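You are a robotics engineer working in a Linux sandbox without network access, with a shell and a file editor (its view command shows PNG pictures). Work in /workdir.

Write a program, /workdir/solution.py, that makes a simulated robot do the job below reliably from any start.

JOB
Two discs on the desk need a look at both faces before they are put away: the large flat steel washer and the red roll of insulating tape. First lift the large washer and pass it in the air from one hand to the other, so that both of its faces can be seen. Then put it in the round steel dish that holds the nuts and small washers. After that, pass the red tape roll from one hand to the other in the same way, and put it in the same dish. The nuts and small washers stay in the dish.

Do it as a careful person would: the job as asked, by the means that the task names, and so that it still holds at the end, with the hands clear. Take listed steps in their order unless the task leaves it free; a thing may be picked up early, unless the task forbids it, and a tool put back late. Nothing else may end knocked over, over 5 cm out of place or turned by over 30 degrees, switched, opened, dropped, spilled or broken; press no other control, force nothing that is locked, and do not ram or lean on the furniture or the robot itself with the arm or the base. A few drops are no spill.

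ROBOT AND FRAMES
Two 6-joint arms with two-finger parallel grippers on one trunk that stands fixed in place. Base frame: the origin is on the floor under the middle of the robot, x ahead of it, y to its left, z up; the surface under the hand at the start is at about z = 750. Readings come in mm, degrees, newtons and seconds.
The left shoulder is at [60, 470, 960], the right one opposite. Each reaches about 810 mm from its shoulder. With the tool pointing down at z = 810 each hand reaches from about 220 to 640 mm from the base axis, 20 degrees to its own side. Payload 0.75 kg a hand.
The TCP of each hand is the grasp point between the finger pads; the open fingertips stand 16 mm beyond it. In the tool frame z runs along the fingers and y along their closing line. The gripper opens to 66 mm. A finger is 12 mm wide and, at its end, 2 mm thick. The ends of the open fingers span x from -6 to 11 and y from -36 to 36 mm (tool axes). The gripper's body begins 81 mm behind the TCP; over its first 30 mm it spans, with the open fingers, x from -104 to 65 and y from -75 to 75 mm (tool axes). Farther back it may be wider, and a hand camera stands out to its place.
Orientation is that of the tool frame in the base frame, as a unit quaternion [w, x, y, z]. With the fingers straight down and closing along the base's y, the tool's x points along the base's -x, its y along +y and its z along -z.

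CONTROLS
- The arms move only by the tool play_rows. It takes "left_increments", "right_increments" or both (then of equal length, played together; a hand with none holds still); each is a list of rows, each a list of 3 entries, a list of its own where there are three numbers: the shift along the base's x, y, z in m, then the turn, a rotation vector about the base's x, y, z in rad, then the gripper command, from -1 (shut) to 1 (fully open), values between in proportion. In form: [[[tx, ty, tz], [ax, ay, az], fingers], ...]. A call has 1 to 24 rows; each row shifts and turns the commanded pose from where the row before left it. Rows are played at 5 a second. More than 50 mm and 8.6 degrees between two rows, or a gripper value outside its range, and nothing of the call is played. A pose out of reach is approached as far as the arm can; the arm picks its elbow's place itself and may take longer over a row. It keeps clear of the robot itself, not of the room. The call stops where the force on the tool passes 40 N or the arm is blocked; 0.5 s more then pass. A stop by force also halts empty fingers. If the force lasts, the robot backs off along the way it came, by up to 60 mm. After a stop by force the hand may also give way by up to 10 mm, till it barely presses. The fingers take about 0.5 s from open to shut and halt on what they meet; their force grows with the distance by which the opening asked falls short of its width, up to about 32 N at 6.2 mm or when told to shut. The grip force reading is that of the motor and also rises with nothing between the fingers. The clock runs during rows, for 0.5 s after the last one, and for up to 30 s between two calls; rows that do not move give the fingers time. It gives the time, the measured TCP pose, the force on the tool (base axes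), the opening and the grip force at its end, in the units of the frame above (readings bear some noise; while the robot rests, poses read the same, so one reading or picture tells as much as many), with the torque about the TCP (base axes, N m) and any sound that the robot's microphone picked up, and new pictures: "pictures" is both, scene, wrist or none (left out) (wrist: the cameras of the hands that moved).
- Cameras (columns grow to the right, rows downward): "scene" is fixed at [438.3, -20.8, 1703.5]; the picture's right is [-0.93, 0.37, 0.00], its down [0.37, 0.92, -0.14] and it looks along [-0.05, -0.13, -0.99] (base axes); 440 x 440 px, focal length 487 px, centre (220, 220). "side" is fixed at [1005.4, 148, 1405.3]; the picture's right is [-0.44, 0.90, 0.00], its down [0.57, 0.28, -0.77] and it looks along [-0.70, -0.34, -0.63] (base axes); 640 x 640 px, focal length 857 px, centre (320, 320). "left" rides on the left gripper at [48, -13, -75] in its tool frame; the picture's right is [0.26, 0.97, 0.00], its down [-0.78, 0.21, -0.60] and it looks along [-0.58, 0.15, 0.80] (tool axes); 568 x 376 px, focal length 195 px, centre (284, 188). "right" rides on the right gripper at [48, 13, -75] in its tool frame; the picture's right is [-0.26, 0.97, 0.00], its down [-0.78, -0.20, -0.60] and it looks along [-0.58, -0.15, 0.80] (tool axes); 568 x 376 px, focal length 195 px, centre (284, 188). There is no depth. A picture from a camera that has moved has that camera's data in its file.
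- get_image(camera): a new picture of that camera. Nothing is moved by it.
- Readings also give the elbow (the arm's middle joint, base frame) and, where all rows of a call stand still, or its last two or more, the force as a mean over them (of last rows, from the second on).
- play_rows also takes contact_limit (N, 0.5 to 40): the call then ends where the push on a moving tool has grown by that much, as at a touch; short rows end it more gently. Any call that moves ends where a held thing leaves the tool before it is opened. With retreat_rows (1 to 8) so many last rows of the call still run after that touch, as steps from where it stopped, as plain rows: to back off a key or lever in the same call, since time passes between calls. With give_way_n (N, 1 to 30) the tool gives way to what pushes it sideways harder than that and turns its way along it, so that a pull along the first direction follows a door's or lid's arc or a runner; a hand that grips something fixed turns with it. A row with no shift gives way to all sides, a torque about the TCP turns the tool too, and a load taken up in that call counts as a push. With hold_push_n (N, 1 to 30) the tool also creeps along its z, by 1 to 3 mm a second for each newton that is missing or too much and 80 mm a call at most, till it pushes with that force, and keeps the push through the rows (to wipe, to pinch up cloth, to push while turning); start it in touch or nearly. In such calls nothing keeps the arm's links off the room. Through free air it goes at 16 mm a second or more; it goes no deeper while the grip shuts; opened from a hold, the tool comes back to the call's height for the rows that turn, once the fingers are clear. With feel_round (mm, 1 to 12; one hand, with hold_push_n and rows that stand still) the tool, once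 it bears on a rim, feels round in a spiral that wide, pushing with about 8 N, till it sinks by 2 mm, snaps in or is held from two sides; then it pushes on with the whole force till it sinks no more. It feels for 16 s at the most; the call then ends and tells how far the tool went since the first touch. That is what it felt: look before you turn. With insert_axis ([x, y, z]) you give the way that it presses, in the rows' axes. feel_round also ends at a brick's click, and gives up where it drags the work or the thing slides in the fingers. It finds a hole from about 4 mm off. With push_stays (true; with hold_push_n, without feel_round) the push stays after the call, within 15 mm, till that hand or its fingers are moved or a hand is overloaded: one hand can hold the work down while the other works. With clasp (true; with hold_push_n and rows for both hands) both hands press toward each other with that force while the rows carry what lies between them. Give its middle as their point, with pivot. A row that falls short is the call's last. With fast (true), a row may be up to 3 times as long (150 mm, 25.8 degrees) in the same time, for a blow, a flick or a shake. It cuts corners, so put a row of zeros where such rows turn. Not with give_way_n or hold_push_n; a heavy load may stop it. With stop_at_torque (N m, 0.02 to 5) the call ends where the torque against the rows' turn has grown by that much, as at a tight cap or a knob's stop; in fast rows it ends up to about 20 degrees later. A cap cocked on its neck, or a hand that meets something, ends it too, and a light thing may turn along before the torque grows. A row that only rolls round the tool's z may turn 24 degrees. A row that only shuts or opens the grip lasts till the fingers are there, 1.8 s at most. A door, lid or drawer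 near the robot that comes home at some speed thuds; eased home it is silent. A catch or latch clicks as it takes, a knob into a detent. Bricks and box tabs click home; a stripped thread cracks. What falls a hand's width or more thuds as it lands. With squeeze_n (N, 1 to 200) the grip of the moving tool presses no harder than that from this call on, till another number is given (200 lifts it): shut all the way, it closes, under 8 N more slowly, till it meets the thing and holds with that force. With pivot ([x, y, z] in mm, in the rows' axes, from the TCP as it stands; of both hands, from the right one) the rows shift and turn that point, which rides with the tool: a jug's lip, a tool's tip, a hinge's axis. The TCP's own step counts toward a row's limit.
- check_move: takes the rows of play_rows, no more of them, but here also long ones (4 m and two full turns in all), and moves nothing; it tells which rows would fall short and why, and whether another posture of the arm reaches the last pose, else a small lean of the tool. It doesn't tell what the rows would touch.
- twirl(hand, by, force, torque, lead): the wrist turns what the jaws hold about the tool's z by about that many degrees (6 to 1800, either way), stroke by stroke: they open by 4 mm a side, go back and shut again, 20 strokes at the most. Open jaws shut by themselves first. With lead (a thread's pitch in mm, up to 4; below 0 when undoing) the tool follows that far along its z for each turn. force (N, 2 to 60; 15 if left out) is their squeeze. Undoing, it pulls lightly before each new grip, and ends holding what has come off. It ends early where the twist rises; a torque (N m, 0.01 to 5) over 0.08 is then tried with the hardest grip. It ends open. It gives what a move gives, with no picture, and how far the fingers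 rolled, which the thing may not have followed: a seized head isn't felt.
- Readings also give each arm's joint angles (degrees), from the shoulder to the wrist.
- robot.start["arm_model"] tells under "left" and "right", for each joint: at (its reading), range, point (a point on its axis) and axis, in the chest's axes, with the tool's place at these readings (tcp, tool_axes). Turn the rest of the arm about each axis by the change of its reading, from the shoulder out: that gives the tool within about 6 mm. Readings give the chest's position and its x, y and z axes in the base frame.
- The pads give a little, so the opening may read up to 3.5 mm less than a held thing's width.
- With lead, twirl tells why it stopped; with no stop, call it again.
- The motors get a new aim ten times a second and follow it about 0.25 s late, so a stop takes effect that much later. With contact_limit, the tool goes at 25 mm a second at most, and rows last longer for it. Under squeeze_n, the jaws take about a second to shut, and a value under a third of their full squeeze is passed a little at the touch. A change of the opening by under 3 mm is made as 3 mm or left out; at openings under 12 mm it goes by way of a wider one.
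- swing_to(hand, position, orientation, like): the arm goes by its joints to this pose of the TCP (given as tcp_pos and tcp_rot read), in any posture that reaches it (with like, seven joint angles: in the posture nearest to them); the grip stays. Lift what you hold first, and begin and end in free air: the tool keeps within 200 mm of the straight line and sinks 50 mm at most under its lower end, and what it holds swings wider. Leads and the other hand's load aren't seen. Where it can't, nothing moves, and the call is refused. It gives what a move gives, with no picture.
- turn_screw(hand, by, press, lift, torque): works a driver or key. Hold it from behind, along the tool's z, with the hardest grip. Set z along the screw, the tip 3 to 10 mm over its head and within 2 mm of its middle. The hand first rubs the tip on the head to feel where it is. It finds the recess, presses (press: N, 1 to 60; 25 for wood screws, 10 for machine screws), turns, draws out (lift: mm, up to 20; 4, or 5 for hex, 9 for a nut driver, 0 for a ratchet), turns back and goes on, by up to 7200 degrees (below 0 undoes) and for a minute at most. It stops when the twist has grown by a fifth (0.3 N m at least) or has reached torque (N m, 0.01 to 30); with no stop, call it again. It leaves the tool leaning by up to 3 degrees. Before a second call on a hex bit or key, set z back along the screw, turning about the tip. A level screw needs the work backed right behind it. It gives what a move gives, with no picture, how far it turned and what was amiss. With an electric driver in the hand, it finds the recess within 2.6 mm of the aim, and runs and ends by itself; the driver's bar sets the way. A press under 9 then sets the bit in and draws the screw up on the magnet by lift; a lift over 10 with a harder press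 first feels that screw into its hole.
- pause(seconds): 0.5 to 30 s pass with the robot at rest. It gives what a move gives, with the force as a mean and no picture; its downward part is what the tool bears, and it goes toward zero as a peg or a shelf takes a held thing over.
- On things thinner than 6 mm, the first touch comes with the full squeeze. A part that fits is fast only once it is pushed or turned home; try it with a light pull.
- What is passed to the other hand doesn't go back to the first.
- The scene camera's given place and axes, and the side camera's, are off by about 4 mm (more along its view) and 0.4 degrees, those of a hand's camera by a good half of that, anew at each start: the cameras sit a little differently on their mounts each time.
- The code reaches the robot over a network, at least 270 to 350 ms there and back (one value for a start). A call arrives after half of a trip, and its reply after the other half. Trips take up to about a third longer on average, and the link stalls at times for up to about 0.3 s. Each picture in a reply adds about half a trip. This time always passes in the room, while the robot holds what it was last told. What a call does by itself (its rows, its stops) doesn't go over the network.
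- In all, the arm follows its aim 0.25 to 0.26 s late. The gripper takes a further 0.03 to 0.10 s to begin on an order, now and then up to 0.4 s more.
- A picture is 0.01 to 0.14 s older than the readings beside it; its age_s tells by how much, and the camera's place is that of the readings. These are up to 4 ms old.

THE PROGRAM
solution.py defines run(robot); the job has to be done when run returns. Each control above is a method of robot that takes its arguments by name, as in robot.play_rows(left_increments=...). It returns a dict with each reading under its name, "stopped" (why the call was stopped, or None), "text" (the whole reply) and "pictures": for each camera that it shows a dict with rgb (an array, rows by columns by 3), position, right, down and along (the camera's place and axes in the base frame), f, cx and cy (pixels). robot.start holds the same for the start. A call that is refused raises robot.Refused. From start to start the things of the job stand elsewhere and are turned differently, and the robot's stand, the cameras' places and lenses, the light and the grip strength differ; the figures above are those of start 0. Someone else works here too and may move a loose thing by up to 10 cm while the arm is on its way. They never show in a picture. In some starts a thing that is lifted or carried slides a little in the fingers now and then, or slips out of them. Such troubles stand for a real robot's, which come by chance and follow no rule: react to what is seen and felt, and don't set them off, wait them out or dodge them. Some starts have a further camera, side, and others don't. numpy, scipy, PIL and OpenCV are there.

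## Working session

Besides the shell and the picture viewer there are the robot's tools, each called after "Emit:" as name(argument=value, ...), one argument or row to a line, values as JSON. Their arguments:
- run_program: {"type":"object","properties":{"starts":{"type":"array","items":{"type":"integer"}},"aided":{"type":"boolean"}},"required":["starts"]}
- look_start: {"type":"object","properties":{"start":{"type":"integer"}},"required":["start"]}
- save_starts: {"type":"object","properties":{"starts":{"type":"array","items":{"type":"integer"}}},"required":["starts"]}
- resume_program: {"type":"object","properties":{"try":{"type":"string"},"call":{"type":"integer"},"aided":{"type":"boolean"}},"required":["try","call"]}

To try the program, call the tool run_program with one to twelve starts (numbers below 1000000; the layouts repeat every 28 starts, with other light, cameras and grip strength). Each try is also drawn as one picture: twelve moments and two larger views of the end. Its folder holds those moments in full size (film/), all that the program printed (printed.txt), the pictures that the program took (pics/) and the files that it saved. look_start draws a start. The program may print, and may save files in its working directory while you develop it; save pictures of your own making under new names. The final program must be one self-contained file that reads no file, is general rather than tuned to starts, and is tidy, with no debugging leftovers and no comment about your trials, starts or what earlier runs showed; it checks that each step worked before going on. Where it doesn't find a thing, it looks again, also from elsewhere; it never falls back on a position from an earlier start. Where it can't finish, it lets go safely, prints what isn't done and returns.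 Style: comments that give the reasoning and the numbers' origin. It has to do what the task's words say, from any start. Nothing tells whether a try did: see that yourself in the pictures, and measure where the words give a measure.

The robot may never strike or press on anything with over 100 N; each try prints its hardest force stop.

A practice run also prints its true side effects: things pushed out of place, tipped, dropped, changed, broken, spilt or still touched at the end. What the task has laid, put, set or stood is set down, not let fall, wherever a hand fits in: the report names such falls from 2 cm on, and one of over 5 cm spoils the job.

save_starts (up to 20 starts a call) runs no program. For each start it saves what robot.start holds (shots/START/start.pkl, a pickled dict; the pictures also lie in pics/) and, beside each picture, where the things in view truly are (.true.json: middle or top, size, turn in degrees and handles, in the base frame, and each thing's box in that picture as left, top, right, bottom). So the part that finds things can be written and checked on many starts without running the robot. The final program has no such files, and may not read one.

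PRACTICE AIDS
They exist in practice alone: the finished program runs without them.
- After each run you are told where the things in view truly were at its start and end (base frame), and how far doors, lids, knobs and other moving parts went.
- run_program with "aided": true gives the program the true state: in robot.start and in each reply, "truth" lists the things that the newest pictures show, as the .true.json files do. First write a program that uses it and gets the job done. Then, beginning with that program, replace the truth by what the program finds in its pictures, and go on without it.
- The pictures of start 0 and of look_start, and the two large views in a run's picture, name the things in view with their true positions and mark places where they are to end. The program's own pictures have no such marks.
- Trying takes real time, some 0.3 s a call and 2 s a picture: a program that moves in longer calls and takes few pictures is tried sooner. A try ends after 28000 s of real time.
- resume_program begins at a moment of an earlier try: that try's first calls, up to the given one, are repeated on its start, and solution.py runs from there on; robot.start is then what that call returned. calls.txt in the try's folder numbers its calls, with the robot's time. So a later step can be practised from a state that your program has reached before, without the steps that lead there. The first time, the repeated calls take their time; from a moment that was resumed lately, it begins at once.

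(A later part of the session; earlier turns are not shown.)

```bash
cd /workdir; cat > mont.py <<'E'
import sys,numpy as np
from PIL import Image,ImageDraw
def mont(files,out,cols,scale=1,labels=None):
    ims=[Image.open(f).convert('RGB') if isinstance(f,str) else Image.fromarray(f) for f in files]
    w=int(max(i.width for i in ims)*scale);h=int(max(i.height for i in ims)*scale)
    rows=(len(ims)+cols-1)//cols
    M=Image.new('RGB',(w*cols,h*rows))
    d=ImageDraw.Draw(M)
    for k,i in enumerate(ims):
        M.paste(i.resize((int(i.width*scale),int(i.height*scale)),Image.LANCZOS),((k%cols)*w,(k//cols)*h))
        d.text(((k%cols)*w+3,(k//cols)*h+3),str(labels[k]) if labels else (files[k][-30:] if isinstance(files[k],str) else str(k)),fill=(255,255,0))
    M.save(out)
if __name__=='__main__':
    mont(sys.argv[4:],sys.argv[1],int(sys.argv[2]),float(sys.argv[3]))
E
mkdir -p v; python3 mont.py v/a.png 4 1 $(for i in $(seq 0 15); do echo shots/$i/pics/000_scene.png; done);python3 mont.py v/b.png 4 0.7 $(for i in $(seq 0 15); do echo shots/$i/pics/000_side.png; done);python3 mont.py v/c.png 3 1 $(for i in $(seq 0 5); do echo shots/$i/pics/000_left.png shots/$i/pics/000_right.png; done)
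```

```text
(no output)
```

View /workdir/v/a.png

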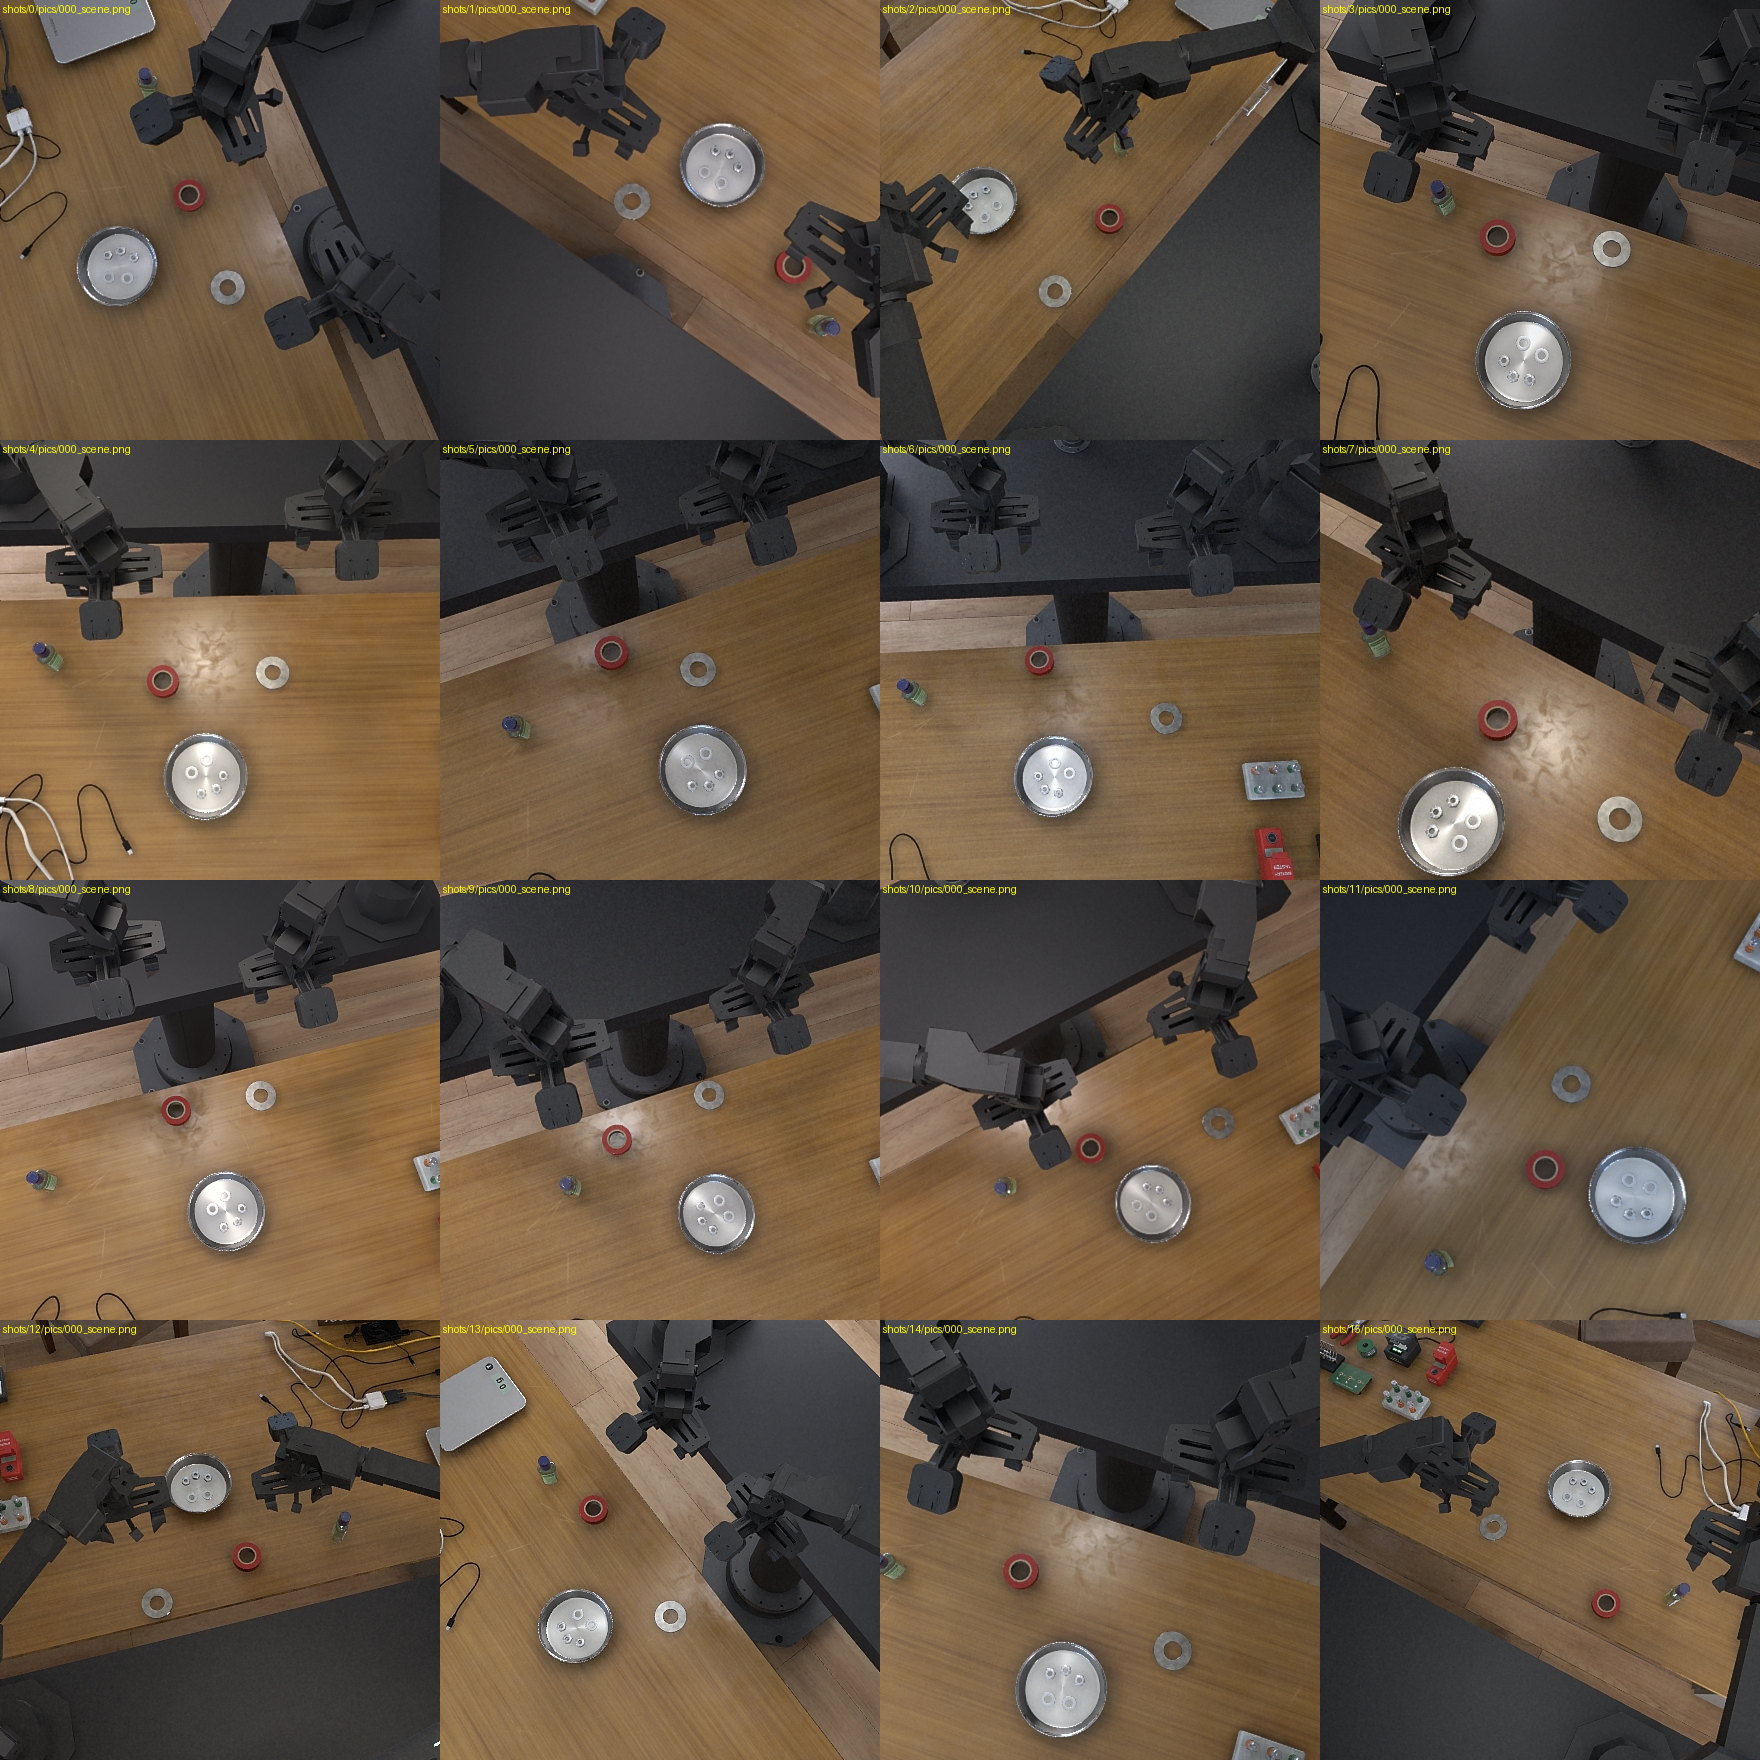

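View /workdir/v/b.png

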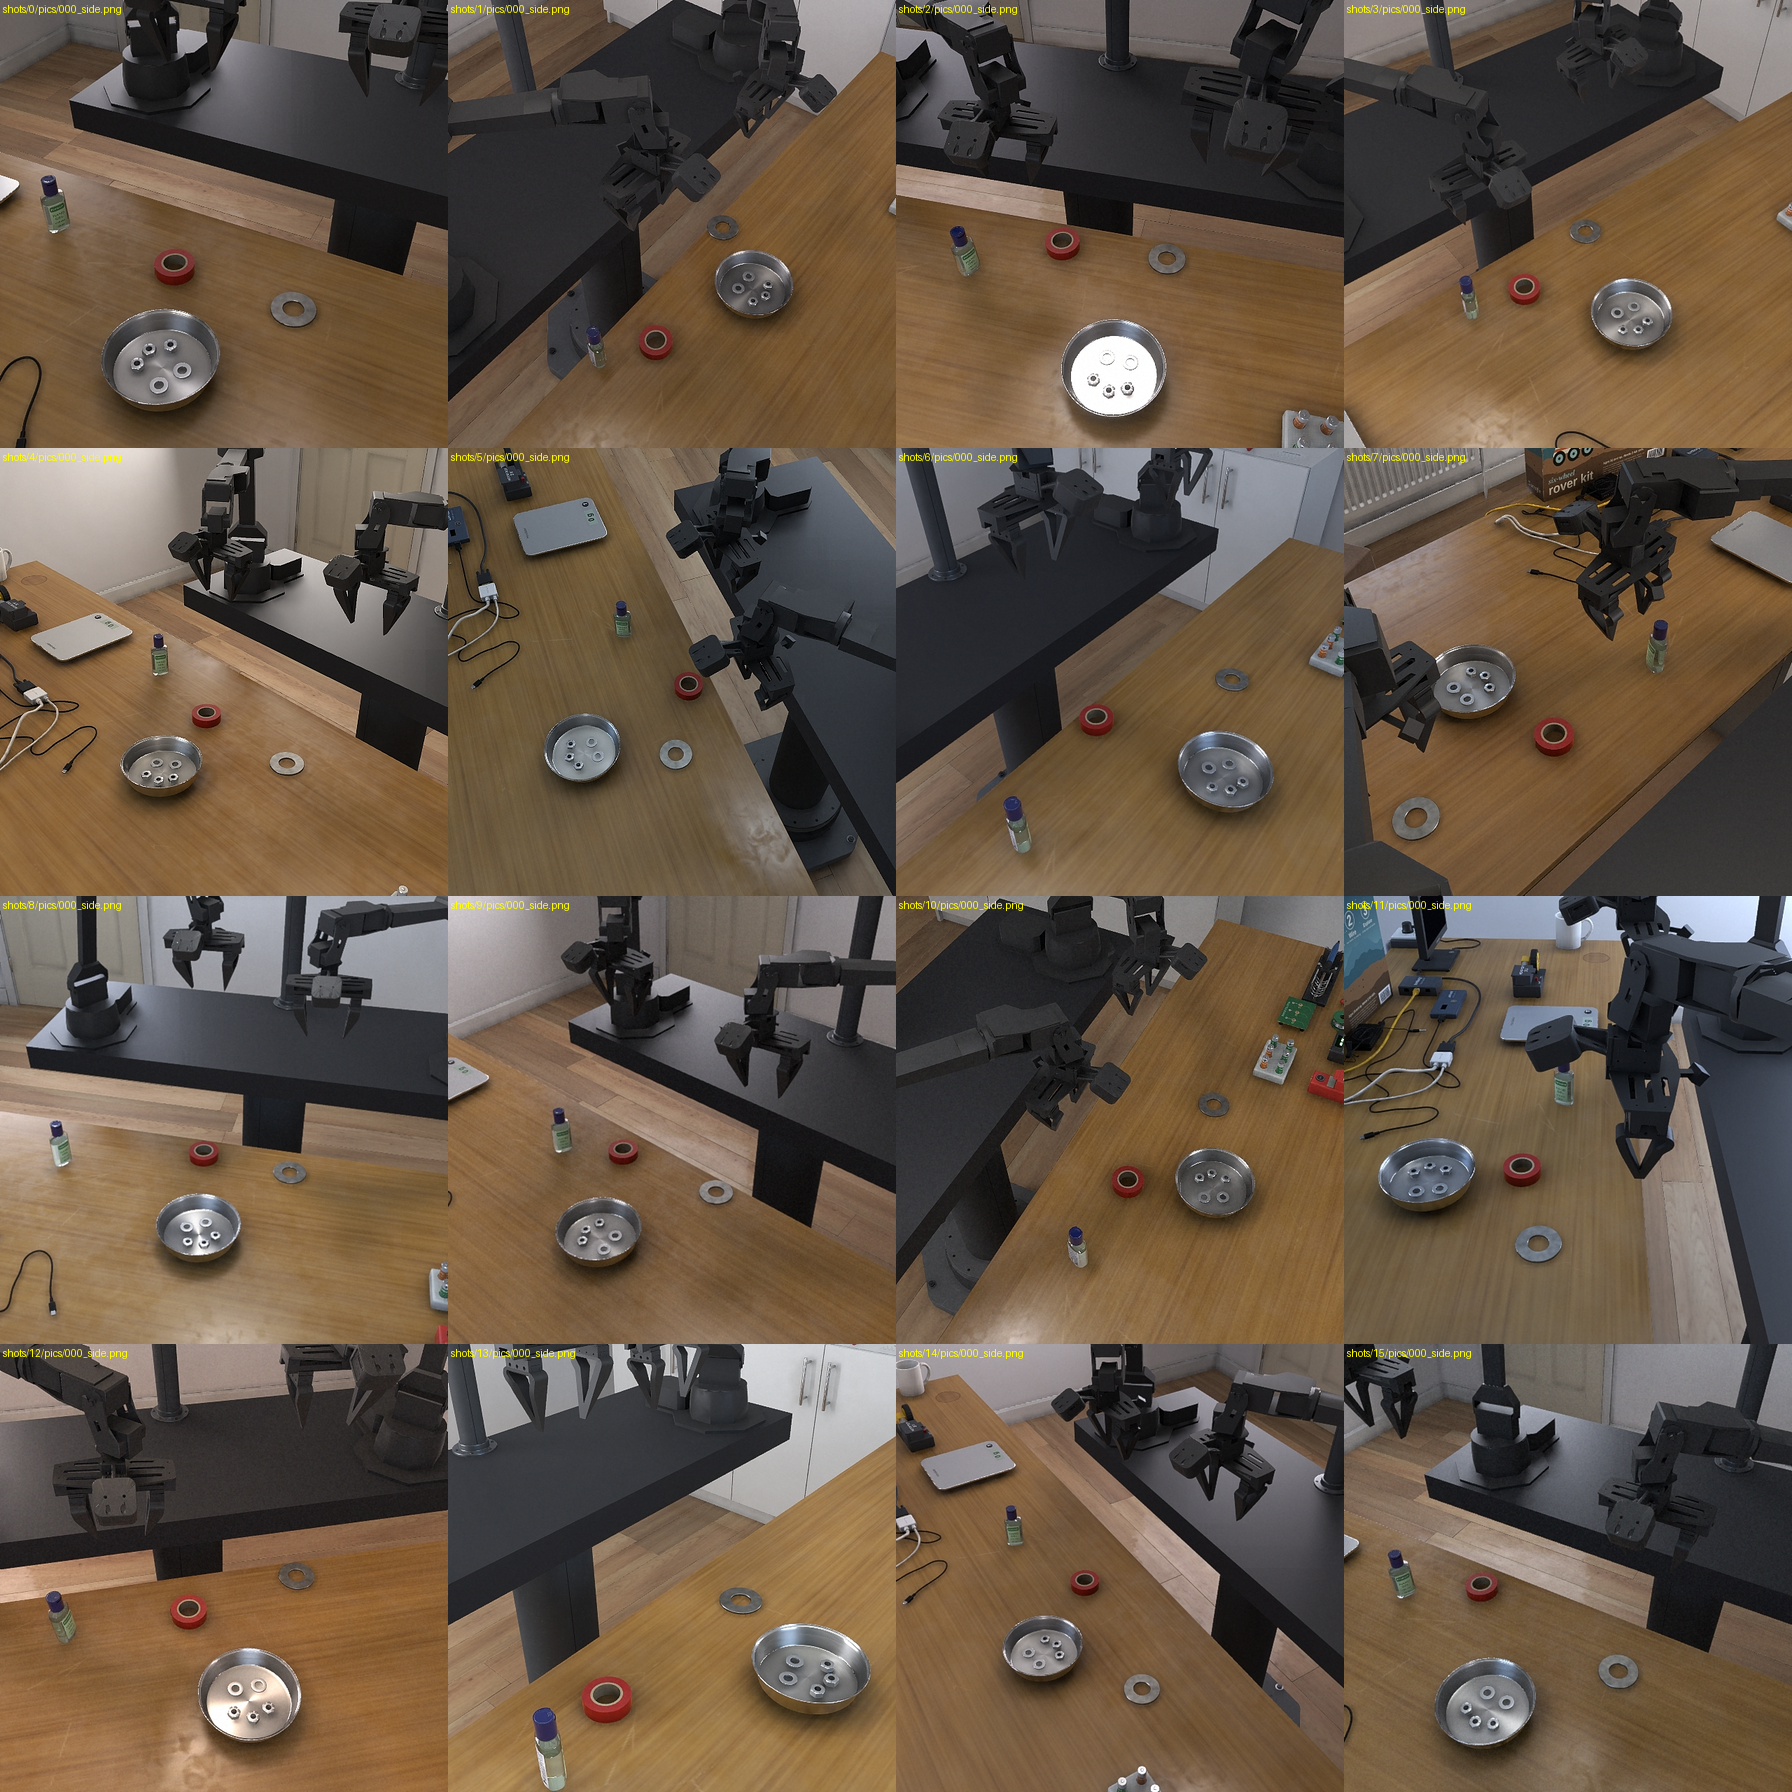

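View /workdir/v/c.png

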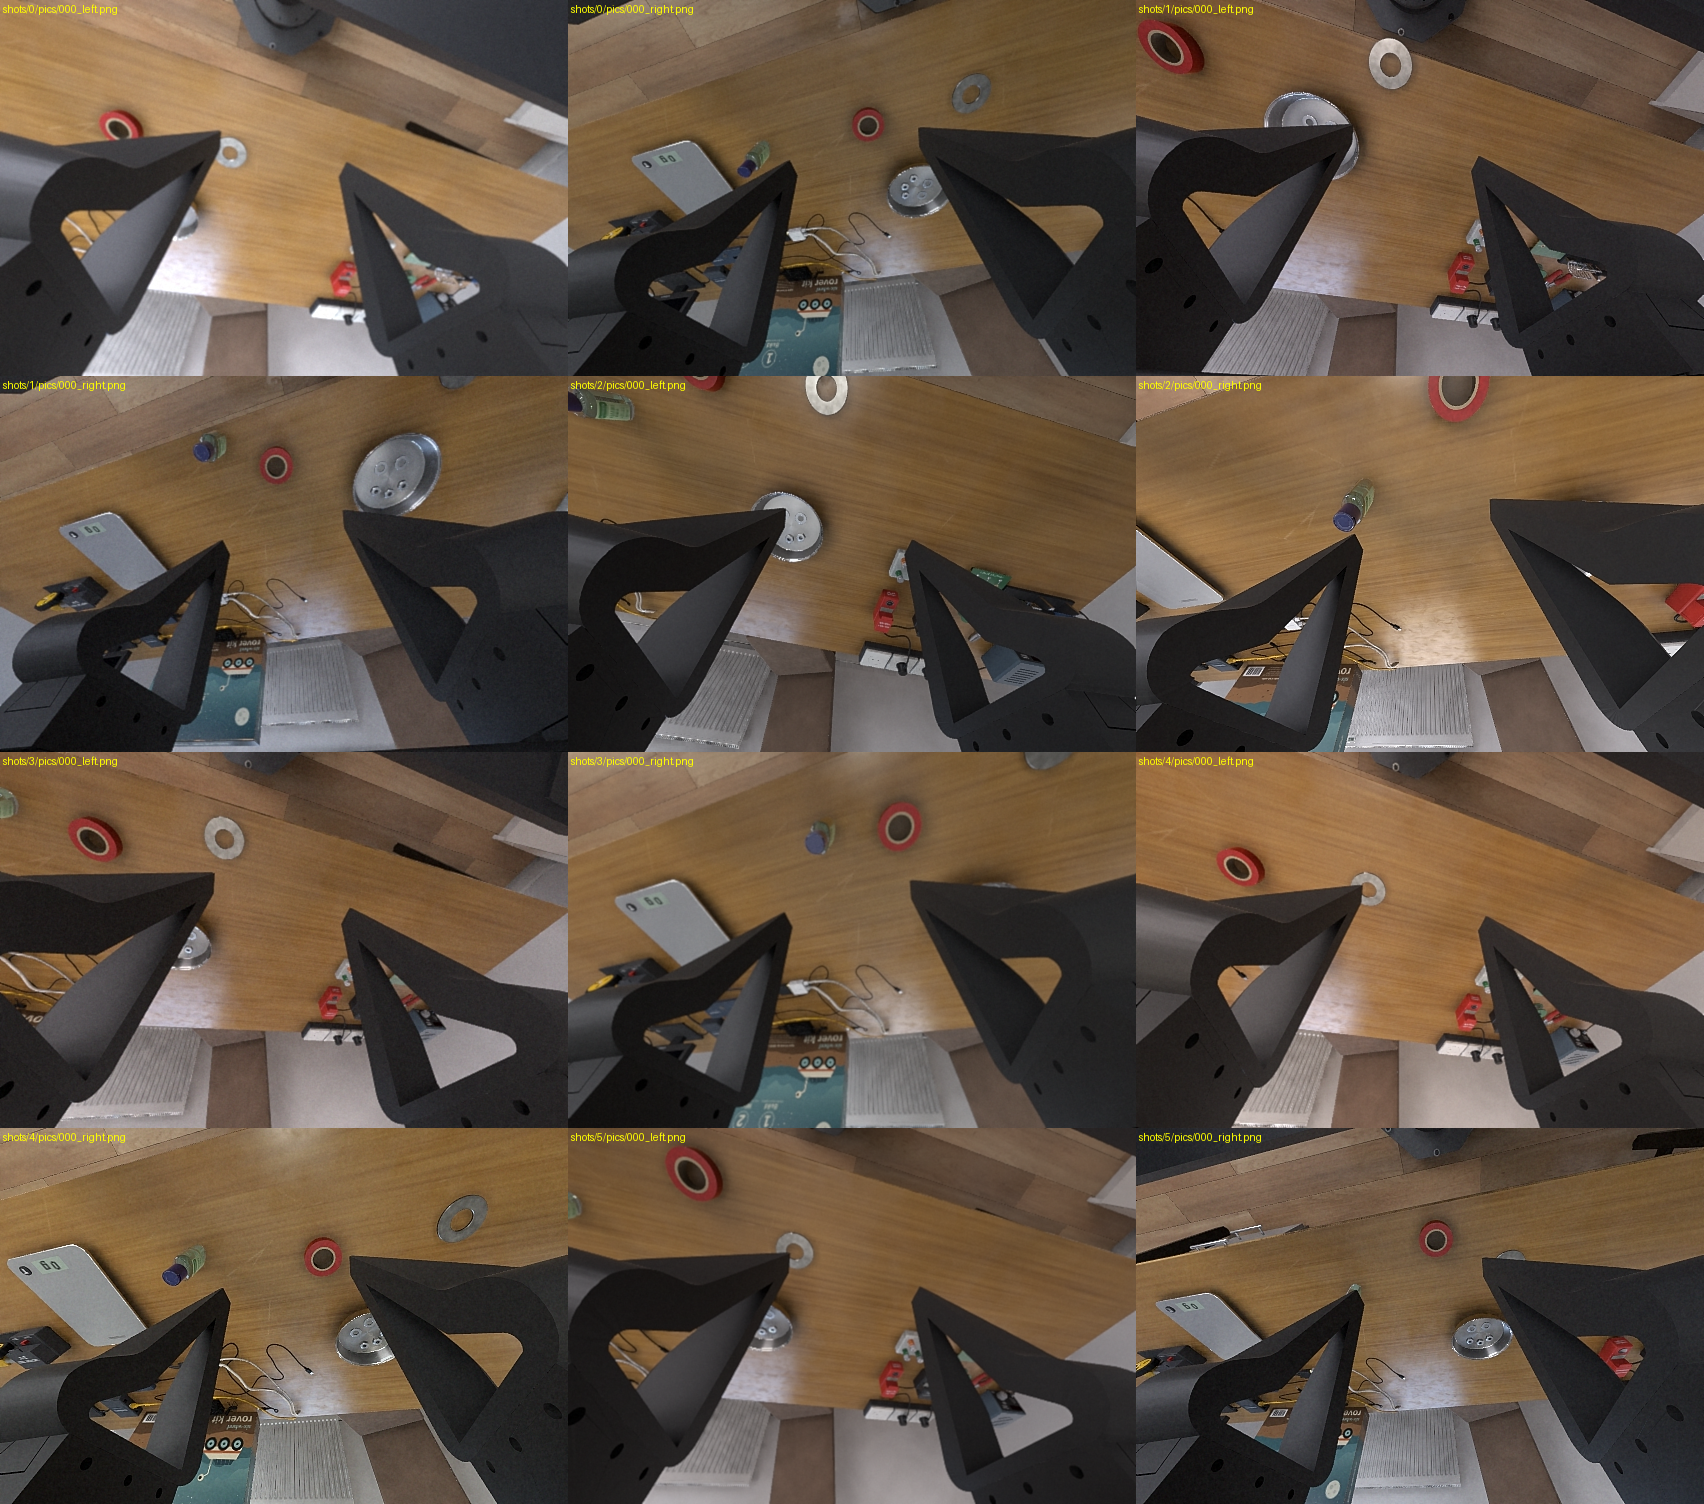

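```bash
cd /workdir; cat > t.py <<'E'
import pickle,json,glob,numpy as np
L=np.array([60,470]);R=np.array([60,-470])
for i in range(28):
    T={}
    for j in (i,i+28):
      for f in glob.glob(f'shots/{j}/pics/*.true.json'):
        for t in json.load(open(f))['things']:
            T[t['name']]=t
    o=f'{i:2d} '
    for n in('large steel washer','insulating tape','steel parts dish'):
        c=np.array(T[n]['centre'][:2]); o+=f'{n[-6:]} ({c[0]:4.0f},{c[1]:4.0f}) L{np.linalg.norm(c-L):4.0f} R{np.linalg.norm(c-R):4.0f} | '
    if 'hand gel bottle' in T:
        c=np.array(T['hand gel bottle']['centre'][:2]); o+=f'gel-tape {np.linalg.norm(c-T["insulating tape"]["centre"][:2]):.0f} dish-tape {np.linalg.norm(np.array(T["steel parts dish"]["centre"][:2])-T["insulating tape"]["centre"][:2]):.0f}'
    print(o)
for i in range(40):
    s=pickle.load(open(f'shots/{i}/start.pkl','rb'))
    print(i,[ (c,round(p['f'],1)) for c,p in s['pictures'].items()], s['chest position'])
E
python3 t.py
python3 - <<'E'
from PIL import Image
a=Image.open('/workdir/shots/0/pics/000_side.png').crop((130,330,470,600)).resize((1360,1080),Image.LANCZOS);a.save('/workdir/v/a.png')
E
```

```text
 0 washer ( 432, -24) L 618 R 581 | g tape ( 436,-219) L 785 R 452 | s dish ( 611,-138) L 821 R 643 | gel-tape 228 dish-tape 193
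 1 washer ( 314,  50) L 491 R 579 | g tape ( 378,-255) L 792 R 384 | s dish ( 454, -50) L 652 R 576 | gel-tape 108 dish-tape 219
 2 washer ( 281, 205) L 345 R 710 | g tape ( 295,  16) L 511 R 540 | s dish ( 520, 166) L 551 R 785 | gel-tape 166 dish-tape 270
 3 washer ( 342,  10) L 540 R 557 | g tape ( 392,-185) L 734 R 438 | s dish ( 574, -69) L 745 R 652 | gel-tape 110 dish-tape 216
 4 washer ( 458,  43) L 584 R 649 | g tape ( 474,-173) L 765 R 510 | s dish ( 657, -91) L 819 R 707 | gel-tape 218 dish-tape 201
 5 washer ( 429,  79) L 538 R 661 | g tape ( 346, -63) L 605 R 497 | s dish ( 603,  17) L 707 R 729 | gel-tape 213 dish-tape 269
 6 washer ( 468, 169) L 507 R 758 | g tape ( 330, -92) L 623 R 465 | s dish ( 577, -64) L 743 R 657 | gel-tape 261 dish-tape 249
 7 washer ( 422, 310) L 396 R 860 | g tape ( 387,  75) L 513 R 636 | s dish ( 554, 108) L 612 R 760 | gel-tape 236 dish-tape 170
 8 washer ( 409,  93) L 514 R 662 | g tape ( 398, -92) L 656 R 507 | s dish ( 626, -42) L 763 R 710 | gel-tape 295 dish-tape 233
 9 washer ( 378,  43) L 532 R 604 | g tape ( 412,-177) L 737 R 458 | s dish ( 618, -35) L 753 R 708 | gel-tape 132 dish-tape 250
10 washer ( 523, 242) L 516 R 849 | g tape ( 442, -21) L 622 R 590 | s dish ( 597,  36) L 690 R 738 | gel-tape 182 dish-tape 165
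11 washer ( 447,  48) L 573 R 647 | g tape ( 488,-101) L 714 R 565 | s dish ( 632, -62) L 781 R 703 | gel-tape 216 dish-tape 149
12 washer ( 279, 175) L 367 R 681 | g tape ( 332, -35) L 574 R 513 | s dish ( 520,  29) L 637 R 679 | gel-tape 208 dish-tape 199
13 washer ( 447,  22) L 592 R 626 | g tape ( 445,-267) L 832 R 435 | s dish ( 618, -70) L 777 R 687 | gel-tape 123 dish-tape 262
14 washer ( 481, 218) L 491 R 807 | g tape ( 435, -80) L 666 R 541 | s dish ( 601,  58) L 680 R 756 | gel-tape 224 dish-tape 216
15 washer ( 402, -12) L 591 R 572 | g tape ( 353,-325) L 847 R 327 | s dish ( 570,-156) L 807 R 599 | gel-tape 146 dish-tape 275
16 washer ( 372,  -6) L 569 R 559 | g tape ( 452,-168) L 749 R 495 | s dish ( 564, -29) L 709 R 670 | gel-tape 161 dish-tape 179
17 washer ( 447, 129) L 516 R 713 | g tape ( 316,-128) L 650 R 427 | s dish ( 532, -50) L 702 R 632 | gel-tape 180 dish-tape 230
18 washer ( 413, 160) L 470 R 722 | g tape ( 404,-142) L 702 R 475 | s dish ( 560, -33) L 709 R 664 | gel-tape 136 dish-tape 190
19 washer ( 374, 103) L 483 R 653 | g tape ( 466,-191) L 776 R 493 | s dish ( 536,   0) L 669 R 669 | gel-tape 123 dish-tape 203
20 washer ( 322, 129) L 430 R 654 | g tape ( 482,-119) L 725 R 549 | s dish ( 520,  75) L 606 R 713 | gel-tape 141 dish-tape 198
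21 washer ( 430,  10) L 590 R 606 | g tape ( 407, -98) L 666 R 509 | s dish ( 635, -55) L 779 R 709 | gel-tape 185 dish-tape 232
22 washer ( 409, 200) L 441 R 755 | g tape ( 431,-117) L 694 R 512 | s dish ( 620,  90) L 677 R 792 | gel-tape 99 dish-tape 280
23 washer ( 318, 100) L 451 R 626 | g tape ( 269,-174) L 677 R 362 | s dish ( 512, -20) L 667 R 638 | gel-tape 169 dish-tape 288
24 washer ( 380, 312) L 357 R 845 | g tape ( 334,  47) L 504 R 585 | s dish ( 570, 108) L 625 R 771 | gel-tape 251 dish-tape 244
25 washer ( 408, 175) L 456 R 733 | g tape ( 392, -42) L 610 R 542 | s dish ( 586,  58) L 668 R 745 | gel-tape 171 dish-tape 218
26 washer ( 267,  82) L 440 R 590 | g tape ( 359,-142) L 681 R 444 | s dish ( 527,  26) L 644 R 681 | gel-tape 89 dish-tape 238
27 washer ( 359, 193) L 408 R 727 | g tape ( 379, -74) L 631 R 509 | s dish ( 565,  70) L 644 R 739 | gel-tape 219 dish-tape 235
0 [('scene', 486.7), ('right', 195.3), ('left', 195.3), ('side', 857.3)] [-0.2, -0.0, 959.9]
1 [('scene', 520.7), ('right', 195.3), ('left', 195.3), ('side', 879.2)] [-0.0, 0.2, 960.0]
2 [('scene', 447.3), ('right', 195.3), ('left', 195.3), ('side', 735.3)] [-0.1, 0.0, 960.1]
3 [('scene', 538.9), ('right', 195.3), ('left', 195.3), ('side', 879.2)] [0.1, 0.1, 960.0]
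4 [('scene', 491.8), ('right', 195.3), ('left', 195.3), ('side', 879.2)] [0.1, 0.0, 959.9]
5 [('scene', 515.4), ('right', 195.3), ('left', 195.3), ('side', 879.2)] [-0.0, 0.1, 959.9]
6 [('scene', 472.5), ('right', 195.3), ('left', 195.3), ('side', 698.1)] [0.0, -0.1, 960.0]
7 [('scene', 593.0), ('right', 195.3), ('left', 195.3), ('side', 832.7)] [-0.1, 0.0, 960.0]
8 [('scene', 457.5), ('right', 195.3), ('left', 195.3), ('side', 879.2)] [0.1, -0.1, 960.0]
9 [('scene', 449.5), ('right', 195.3), ('left', 195.3), ('side', 879.2)] [0.1, -0.2, 960.1]
10 [('scene', 455.3), ('right', 195.3), ('left', 195.3), ('side', 879.2)] [0.0, -0.1, 960.1]
11 [('scene', 567.8), ('right', 195.3), ('left', 195.3), ('side', 819.0)] [0.1, -0.1, 959.9]
12 [('scene', 604.4), ('right', 195.3), ('left', 195.3), ('side', 724.4)] [-0.1, -0.0, 960.2]
13 [('scene', 604.4), ('right', 195.3), ('left', 195.3), ('side', 875.7)] [-0.1, 0.1, 960.0]
14 [('scene', 531.3), ('right', 195.3), ('left', 195.3), ('side', 879.2)] [-0.1, -0.0, 960.0]
15 [('scene', 415.0), ('right', 195.3), ('left', 195.3), ('side', 715.7)] [-0.1, 0.1, 960.0]
16 [('scene', 484.9), ('right', 195.3), ('left', 195.3), ('side', 858.8)] [-0.1, -0.1, 960.0]
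17 [('scene', 495.2), ('right', 195.3), ('left', 195.3), ('side', 794.8)] [-0.0, -0.0, 960.2]
18 [('scene', 462.5), ('right', 195.3), ('left', 195.3), ('side', 712.6)] [0.0, 0.0, 960.1]
19 [('scene', 550.7), ('right', 195.3), ('left', 195.3), ('side', 879.1)] [0.1, -0.2, 960.0]
20 [('scene', 483.5), ('right', 195.3), ('left', 195.3), ('side', 820.3)] [0.0, 0.0, 960.0]
21 [('scene', 514.5), ('right', 195.3), ('left', 195.3), ('side', 751.1)] [-0.2, 0.1, 960.0]
22 [('scene', 534.1), ('right', 195.3), ('left', 195.3), ('side', 879.2)] [0.2, -0.1, 960.0]
23 [('scene', 470.6), ('right', 195.3), ('left', 195.3), ('side', 624.6)] [-0.0, -0.1, 960.1]
24 [('scene', 477.0), ('right', 195.3), ('left', 195.3), ('side', 879.2)] [-0.0, 0.1, 960.0]
25 [('scene', 522.7), ('right', 195.3), ('left', 195.3), ('side', 879.2)] [-0.0, 0.1, 960.0]
26 [('scene', 490.1), ('right', 195.3), ('left', 195.3), ('side', 879.2)] [-0.0, -0.0, 960.0]
27 [('scene', 499.2), ('right', 195.3), ('left', 195.3), ('side', 682.9)] [-0.0, -0.1, 960.0]
28 [('scene', 498.4), ('right', 195.3), ('left', 195.3), ('side', 879.2)] [-0.2, 0.0, 959.9]
29 [('scene', 503.7), ('right', 195.3), ('left', 195.3), ('side', 879.2)] [-0.1, 0.1, 959.9]
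30 [('scene', 489.8), ('right', 195.3), ('left', 195.3), ('side', 879.2)] [0.1, 0.0, 959.9]
31 [('scene', 604.4), ('right', 195.3), ('left', 195.3), ('side', 747.3)] [-0.1, -0.1, 959.9]
32 [('scene', 505.6), ('right', 195.3), ('left', 195.3), ('side', 734.7)] [0.2, -0.1, 960.1]
33 [('scene', 502.6), ('right', 195.3), ('left', 195.3), ('side', 879.2)] [0.0, -0.0, 960.2]
34 [('scene', 529.2), ('right', 195.3), ('left', 195.3), ('side', 879.2)] [-0.0, 0.1, 959.9]
35 [('scene', 554.9), ('right', 195.3), ('left', 195.3), ('side', 722.1)] [0.0, -0.1, 960.0]
36 [('scene', 461.6), ('right', 195.3), ('left', 195.3), ('side', 879.2)] [0.0, -0.0, 959.9]
37 [('scene', 474.7), ('right', 195.3), ('left', 195.3), ('side', 879.2)] [0.0, -0.1, 960.1]
38 [('scene', 475.0), ('right', 195.3), ('left', 195.3), ('side', 879.2)] [0.1, 0.0, 960.0]
39 [('scene', 480.8), ('right', 195.3), ('left', 195.3), ('side', 876.0)] [-0.1, 0.0, 960.0]
```

View /workdir/v/a.png

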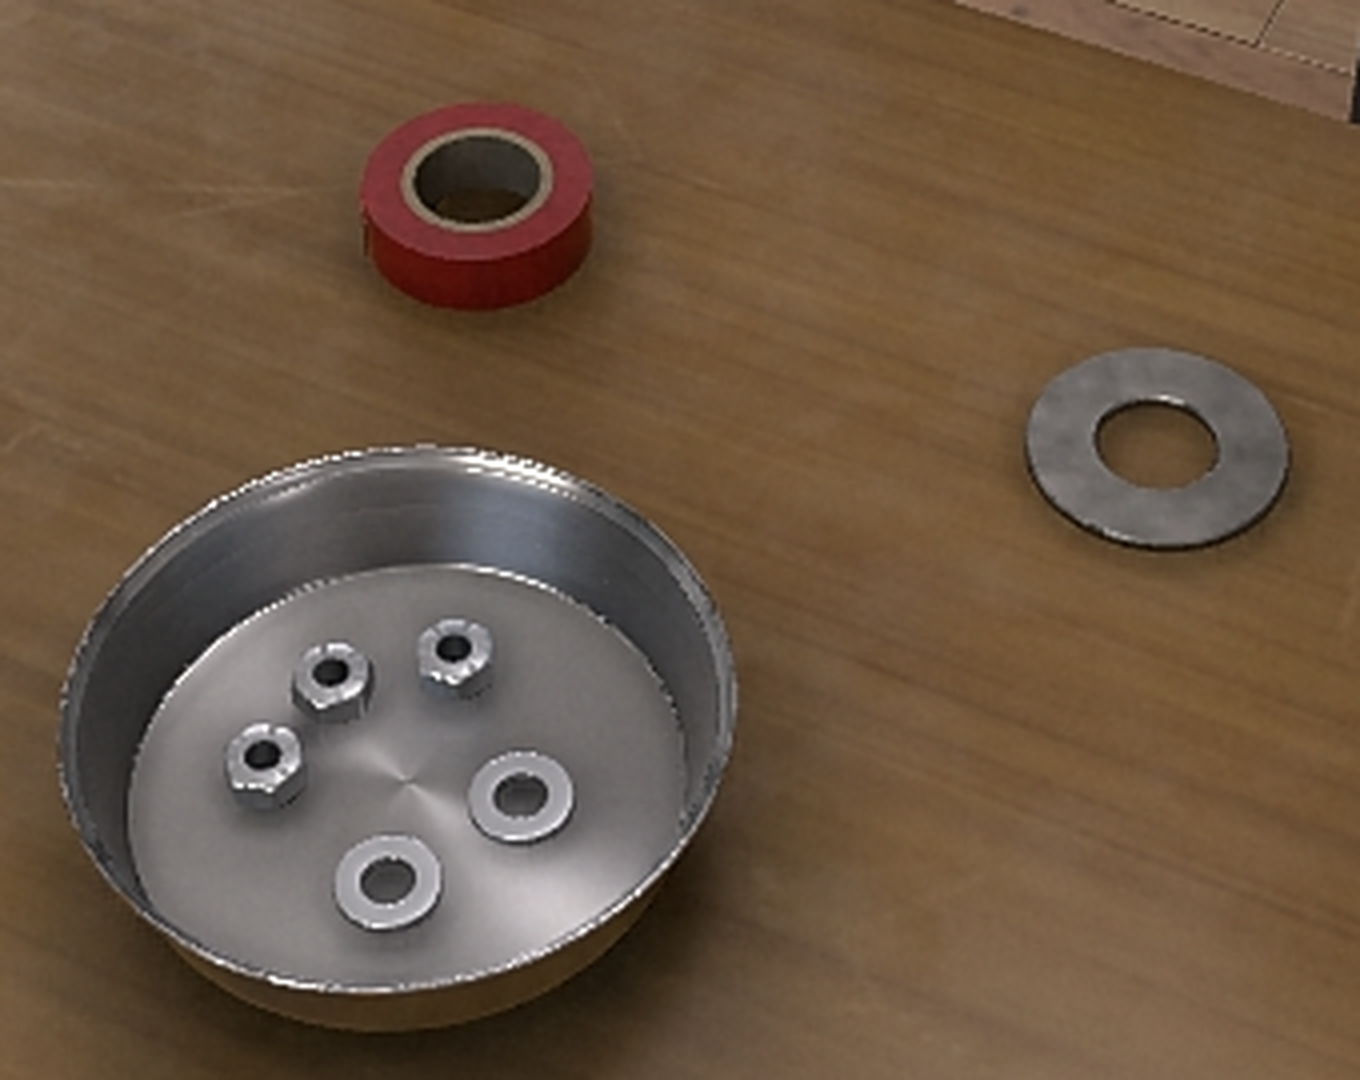

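```bash
cd /workdir; cat > base.py <<'E'
import numpy as np, pickle
from scipy.spatial.transform import Rotation as Rot
np.set_printoptions(precision=1,suppress=True,linewidth=200)
def qR(q): return Rot.from_quat([q[1],q[2],q[3],q[0]]).as_matrix()
def rv(v): return Rot.from_rotvec(v).as_matrix()
def logR(R): return Rot.from_matrix(R).as_rotvec()
DOWN=np.diag([-1.,1,-1])
class Dev:
    def __init__(s,robot):
        s.r=robot; s.last=robot.start; s.log=[('start',robot.start)]
        s.cmd={h:s.pose(h) for h in('left','right')}; s.g={'left':1.,'right':1.}
    def pose(s,h): return np.array(s.last[h+'_tcp_pos'],float),qR(s.last[h+'_tcp_rot'])
    def rows(s,h,p,R,n):
        p0,R0=s.cmd[h]; return [[list((p-p0)/1000/n),list(logR(R@R0.T)/n),s.g[h]]]*n
    def go(s,tag,goals,step=30,ang=7,still=0,n=None,**kw):
        G={h:(np.array(p,float) if p is not None else s.cmd[h][0],R if R is not None else s.cmd[h][1]) for h,(p,R) in goals.items()}
        if n is None: n=max(1,*[int(np.ceil(max(np.linalg.norm(p-s.cmd[h][0])/step,np.degrees(np.linalg.norm(logR(R@s.cmd[h][1].T)))/ang))) for h,(p,R) in G.items()])
        rows={h:s.rows(h,*G[h],n)+[[[0,0,0],[0,0,0],s.g[h]]]*still for h in G}
        N=n+still
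        for i in range(0,N,24):
            k=dict(kw)
            if i+24<N: k.pop('pictures',None)
            s.last=s.r.play_rows(**{h+'_increments':rows[h][i:i+24] for h in G},**k)
            if s.last['stopped']: break
        s.log.append((tag,s.last))
        for h in G:
            s.cmd[h]=G[h]; p,R=s.pose(h)
            print(tag,h,'cmd',G[h][0],'err',p-G[h][0],np.degrees(logR(R@G[h][1].T)),'F',s.last[h+'_force'],'w',s.last[h+'_grip_width'],s.last[h+'_gripper_force'],'J',s.last[h+'_joint angles'],s.last['stopped'] or '', 't',s.last['time_s'])
        return s.last
    def save(s): pickle.dump(s.log,open('log.pkl','wb'))
def truth(robot,name):
    return [np.array(t['centre']) for t in robot.start['truth'] if t['name']==name][0]
E
cat > e1.py <<'E'
def run(robot):
    import os; print(os.getcwd(),os.path.exists('/workdir'))
    d=Dev(robot); w=truth(robot,'large steel washer'); print(w)
    try:
        d.go('zero',{'left':(None,None)})
        d.go('zero',{'left':(None,None)})
        d.go('away',{'right':([350,-400,1050],DOWN),'left':([w[0],w[1],900],DOWN)},pictures='wrist')
        print(d.last['text'])
        for k in range(2): d.go('zero',{'left':(None,None)})
        for z in(850,810):
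            d.go('z',{'left':([w[0],w[1],z],DOWN)},pictures='wrist')
        for ax in range(3):
            for s in(1,1,1,1,-1,-1,-1,-1):
                p=d.cmd['left'][0].copy(); p[ax]+=2*s
                d.go('st',{'left':(p,None)})
        for g in(0.5,0,-0.5,-1,0):
            d.g['left']=g; d.go('g',{'left':(None,None)},still=3,pictures='wrist')
        d.go('side',{'left':([w[0],w[1]+70,810],DOWN)},pictures='wrist')
        d.go('touch',{'left':([w[0],w[1]+70,750],DOWN)},step=4,contact_limit=5,pictures='wrist')
        print(d.last['text'])
        d.go('zero',{'left':(None,None)},still=3)
        d.go('up',{'left':([w[0],w[1]+70,800],DOWN)})
        print(robot.check_move(left_increments=[[[0.3,0,0],[0,0,0],1]])['text'])
    finally: d.save()
E
cat base.py e1.py > solution.py
```

```text
(no output)
```

Emit:
run_program(
  starts=[9],
  aided=true,
)

```text
start 9: the program ran to its end; ended at 50 s after 41 calls; force stops 0; side effects: none; picture: runs/003_start9/film.png
truly, at the start (base frame, mm): large steel washer middle [378.0, 43.0, 752.0], turned -70.0 degrees; steel parts dish middle [618.0, -35.0, 771.0], turned -168.0 degrees; insulating tape middle [412.0, -177.0, 759.0], turned 66.0 degrees; blue press top middle [481.0, -289.0, 850.0], turned to 0.0 degrees (shut 0.0, open 20.0); gel bottle cap middle [481.0, -289.0, 836.0], turned 154.0 degrees; hand gel bottle middle [481.0, -289.0, 794.0], turned 154.0 degrees; washer middle [598.0, -17.0, 765.0], turned -168.0 degrees; nut middle [596.0, -58.0, 768.0], turned -168.0 degrees; washer middle [633.0, -9.0, 765.0], turned -168.0 degrees; nut middle [624.0, -64.0, 768.0], turned -128.0 degrees; nut middle [647.0, -50.0, 768.0], turned -158.0 degrees; rechargeable battery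 middle [637.0, 329.0, 778.0], turned 95.0 degrees
truly, at the end (base frame, mm): large steel washer middle [378.0, 43.0, 752.0], turned -70.0 degrees; steel parts dish middle [618.0, -35.0, 771.0], turned -168.0 degrees; insulating tape middle [412.0, -177.0, 759.0], turned 66.0 degrees; blue press top middle [481.0, -289.0, 850.0], turned to 0.0 degrees (shut 0.0, open 20.0); washer middle [598.0, -17.0, 765.0], turned -168.0 degrees; gel bottle cap middle [481.0, -289.0, 836.0], turned 154.0 degrees; nut middle [596.0, -58.0, 768.0], turned -168.0 degrees; washer middle [633.0, -9.0, 765.0], turned -168.0 degrees; hand gel bottle middle [481.0, -289.0, 794.0], turned 154.0 degrees; nut middle [624.0, -64.0, 768.0], turned -128.0 degrees; nut middle [647.0, -50.0, 768.0], turned -158.0 degrees; battery rack middle [655.0, 365.0, 761.0], turned -90.0 degrees
truly, parts that move: blue press top turns from 0 (shut) to 20 (open) degrees: 0 at the start, 0 to 0 on the way, 0 at the end
-5.6, 0.7] w 49.9 0.0 J [53.3, 45.2, 0.0, 69.0, 0.0, 66.0, 53.1]  t 34.8
g left cmd [378.  43. 810.] err [-3.4  3.4 -3.5] [ 0.2  0.3 -0.1] F [-0.2, -0.3, 0.2] w 33.0 0.2 J [53.4, 45.2, 0.0, 69.0, 0.2, 66.2, 53.1]  t 36.7
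g left cmd [378.  43. 810.] err [-3.   4.1 -3.6] [ 0.5  0.  -0.1] F [2.1, -0.1, -0.7] w 16.9 0.0 J [53.4, 45.2, 0.0, 69.0, -0.2, 66.2, 53.3]  t 38.7
g left cmd [378.  43. 810.] err [-3.7  3.9 -3.5] [0.5 0.2 0. ] F [-5.8, 9.0, -1.1] w 0.0 25.9 J [53.4, 45.2, 0.0, 68.9, 0.0, 66.3, 53.3]  t 40.6
g left cmd [378.  43. 810.] err [-3.3  3.2 -3.5] [0.2 0.1 0. ] F [5.5, -6.7, 0.5] w 33.0 0.0 J [53.4, 45.2, 0.0, 68.9, 0.0, 66.1, 53.3]  t 42.5
side left cmd [378. 113. 810.] err [ -5.7   4.  -10.8] [0.9 0.7 0. ] F [12.2, -15.3, -5.2] w 33.0 0.1 J [48.5, 36.4, 0.0, 87.4, 0.0, 57.3, 48.4]  t 44.1
touch left cmd [378. 113. 750.] err [-3.9  3.1 47.5] [0. 0. 0.] F [-5.4, 5.7, -1.6] w 33.0 0.1 J [48.4, 36.3, 0.0, 88.0, 0.0, 55.7, 48.3] stopped in row 6 (left hand): the force on the tool changed by as much as was asked; the commanded pose now lies on the row's line, as far along as the tool got t 46.2
time_s: 46.2
left_tcp_pos: [374.1, 116.1, 797.5]
left_tcp_rot: [0.0, 0.0, 1.0, 0.0]
left_force: [-5.4, 5.7, -1.6]
left_wrist_torque: [-0.23, -0.24, -0.02]
left_grip_width: 33.0
left_gripper_force: 0.1
left_joint angles: [48.4, 36.3, 0.0, 88.0, 0.0, 55.7, 48.3]
left_elbow: [210.0, 301.0, 1166.1]
right_tcp_pos: [347.9, -397.6, 1051.8]
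right_tcp_rot: [-0.004, 0.003, 1.0, 0.003]
right_force: [0.1, 1.1, -0.1]
right_wrist_torque: [-0.03, -0.14, -0.04]
right_grip_width: 66.0
right_gripper_force: 0.1
right_joint angles: [13.8, -11.5, 0.0, 104.2, 0.4, 87.8, 14.0]
right_elbow: [59.0, -470.2, 1265.9]
left joints allow a turn about the tool's z of: [220.0, -120.0]
chest position: [0.1, -0.2, 960.1]
chest axes: [[1.0, 0.0, 0.0], [0.0, 1.0, 0.0], [0.0, 0.0, 1.0]]
stopped in row 6 (left hand): the force on the tool changed by as much as was asked; the commanded pose now lies on the row's line, as far along as the tool got
zero left cmd [378. 113. 750.] err [-3.7  2.9 47.7] [0. 0. 0.] F [-2.8, 3.9, -1.0] w 33.0 0.1 J [48.4, 36.3, 0.0, 88.0, 0.0, 55.7, 48.3]  t 48.0
up left cmd [378. 113. 800.] err [-7.4  7.6 33.9] [1.1 1.  0. ] F [-3.0, 2.5, -9.2] w 33.0 0.1 J [48.3, 32.6, 0.0, 86.8, 0.0, 62.3, 48.3]  t 49.1
left hand would fall short: row 1 (row 1: joint 2 at its end (1 is at the shoulder); short by 133.0 mm and 0.0 degrees; no clear posture reaches the last pose from here)
```

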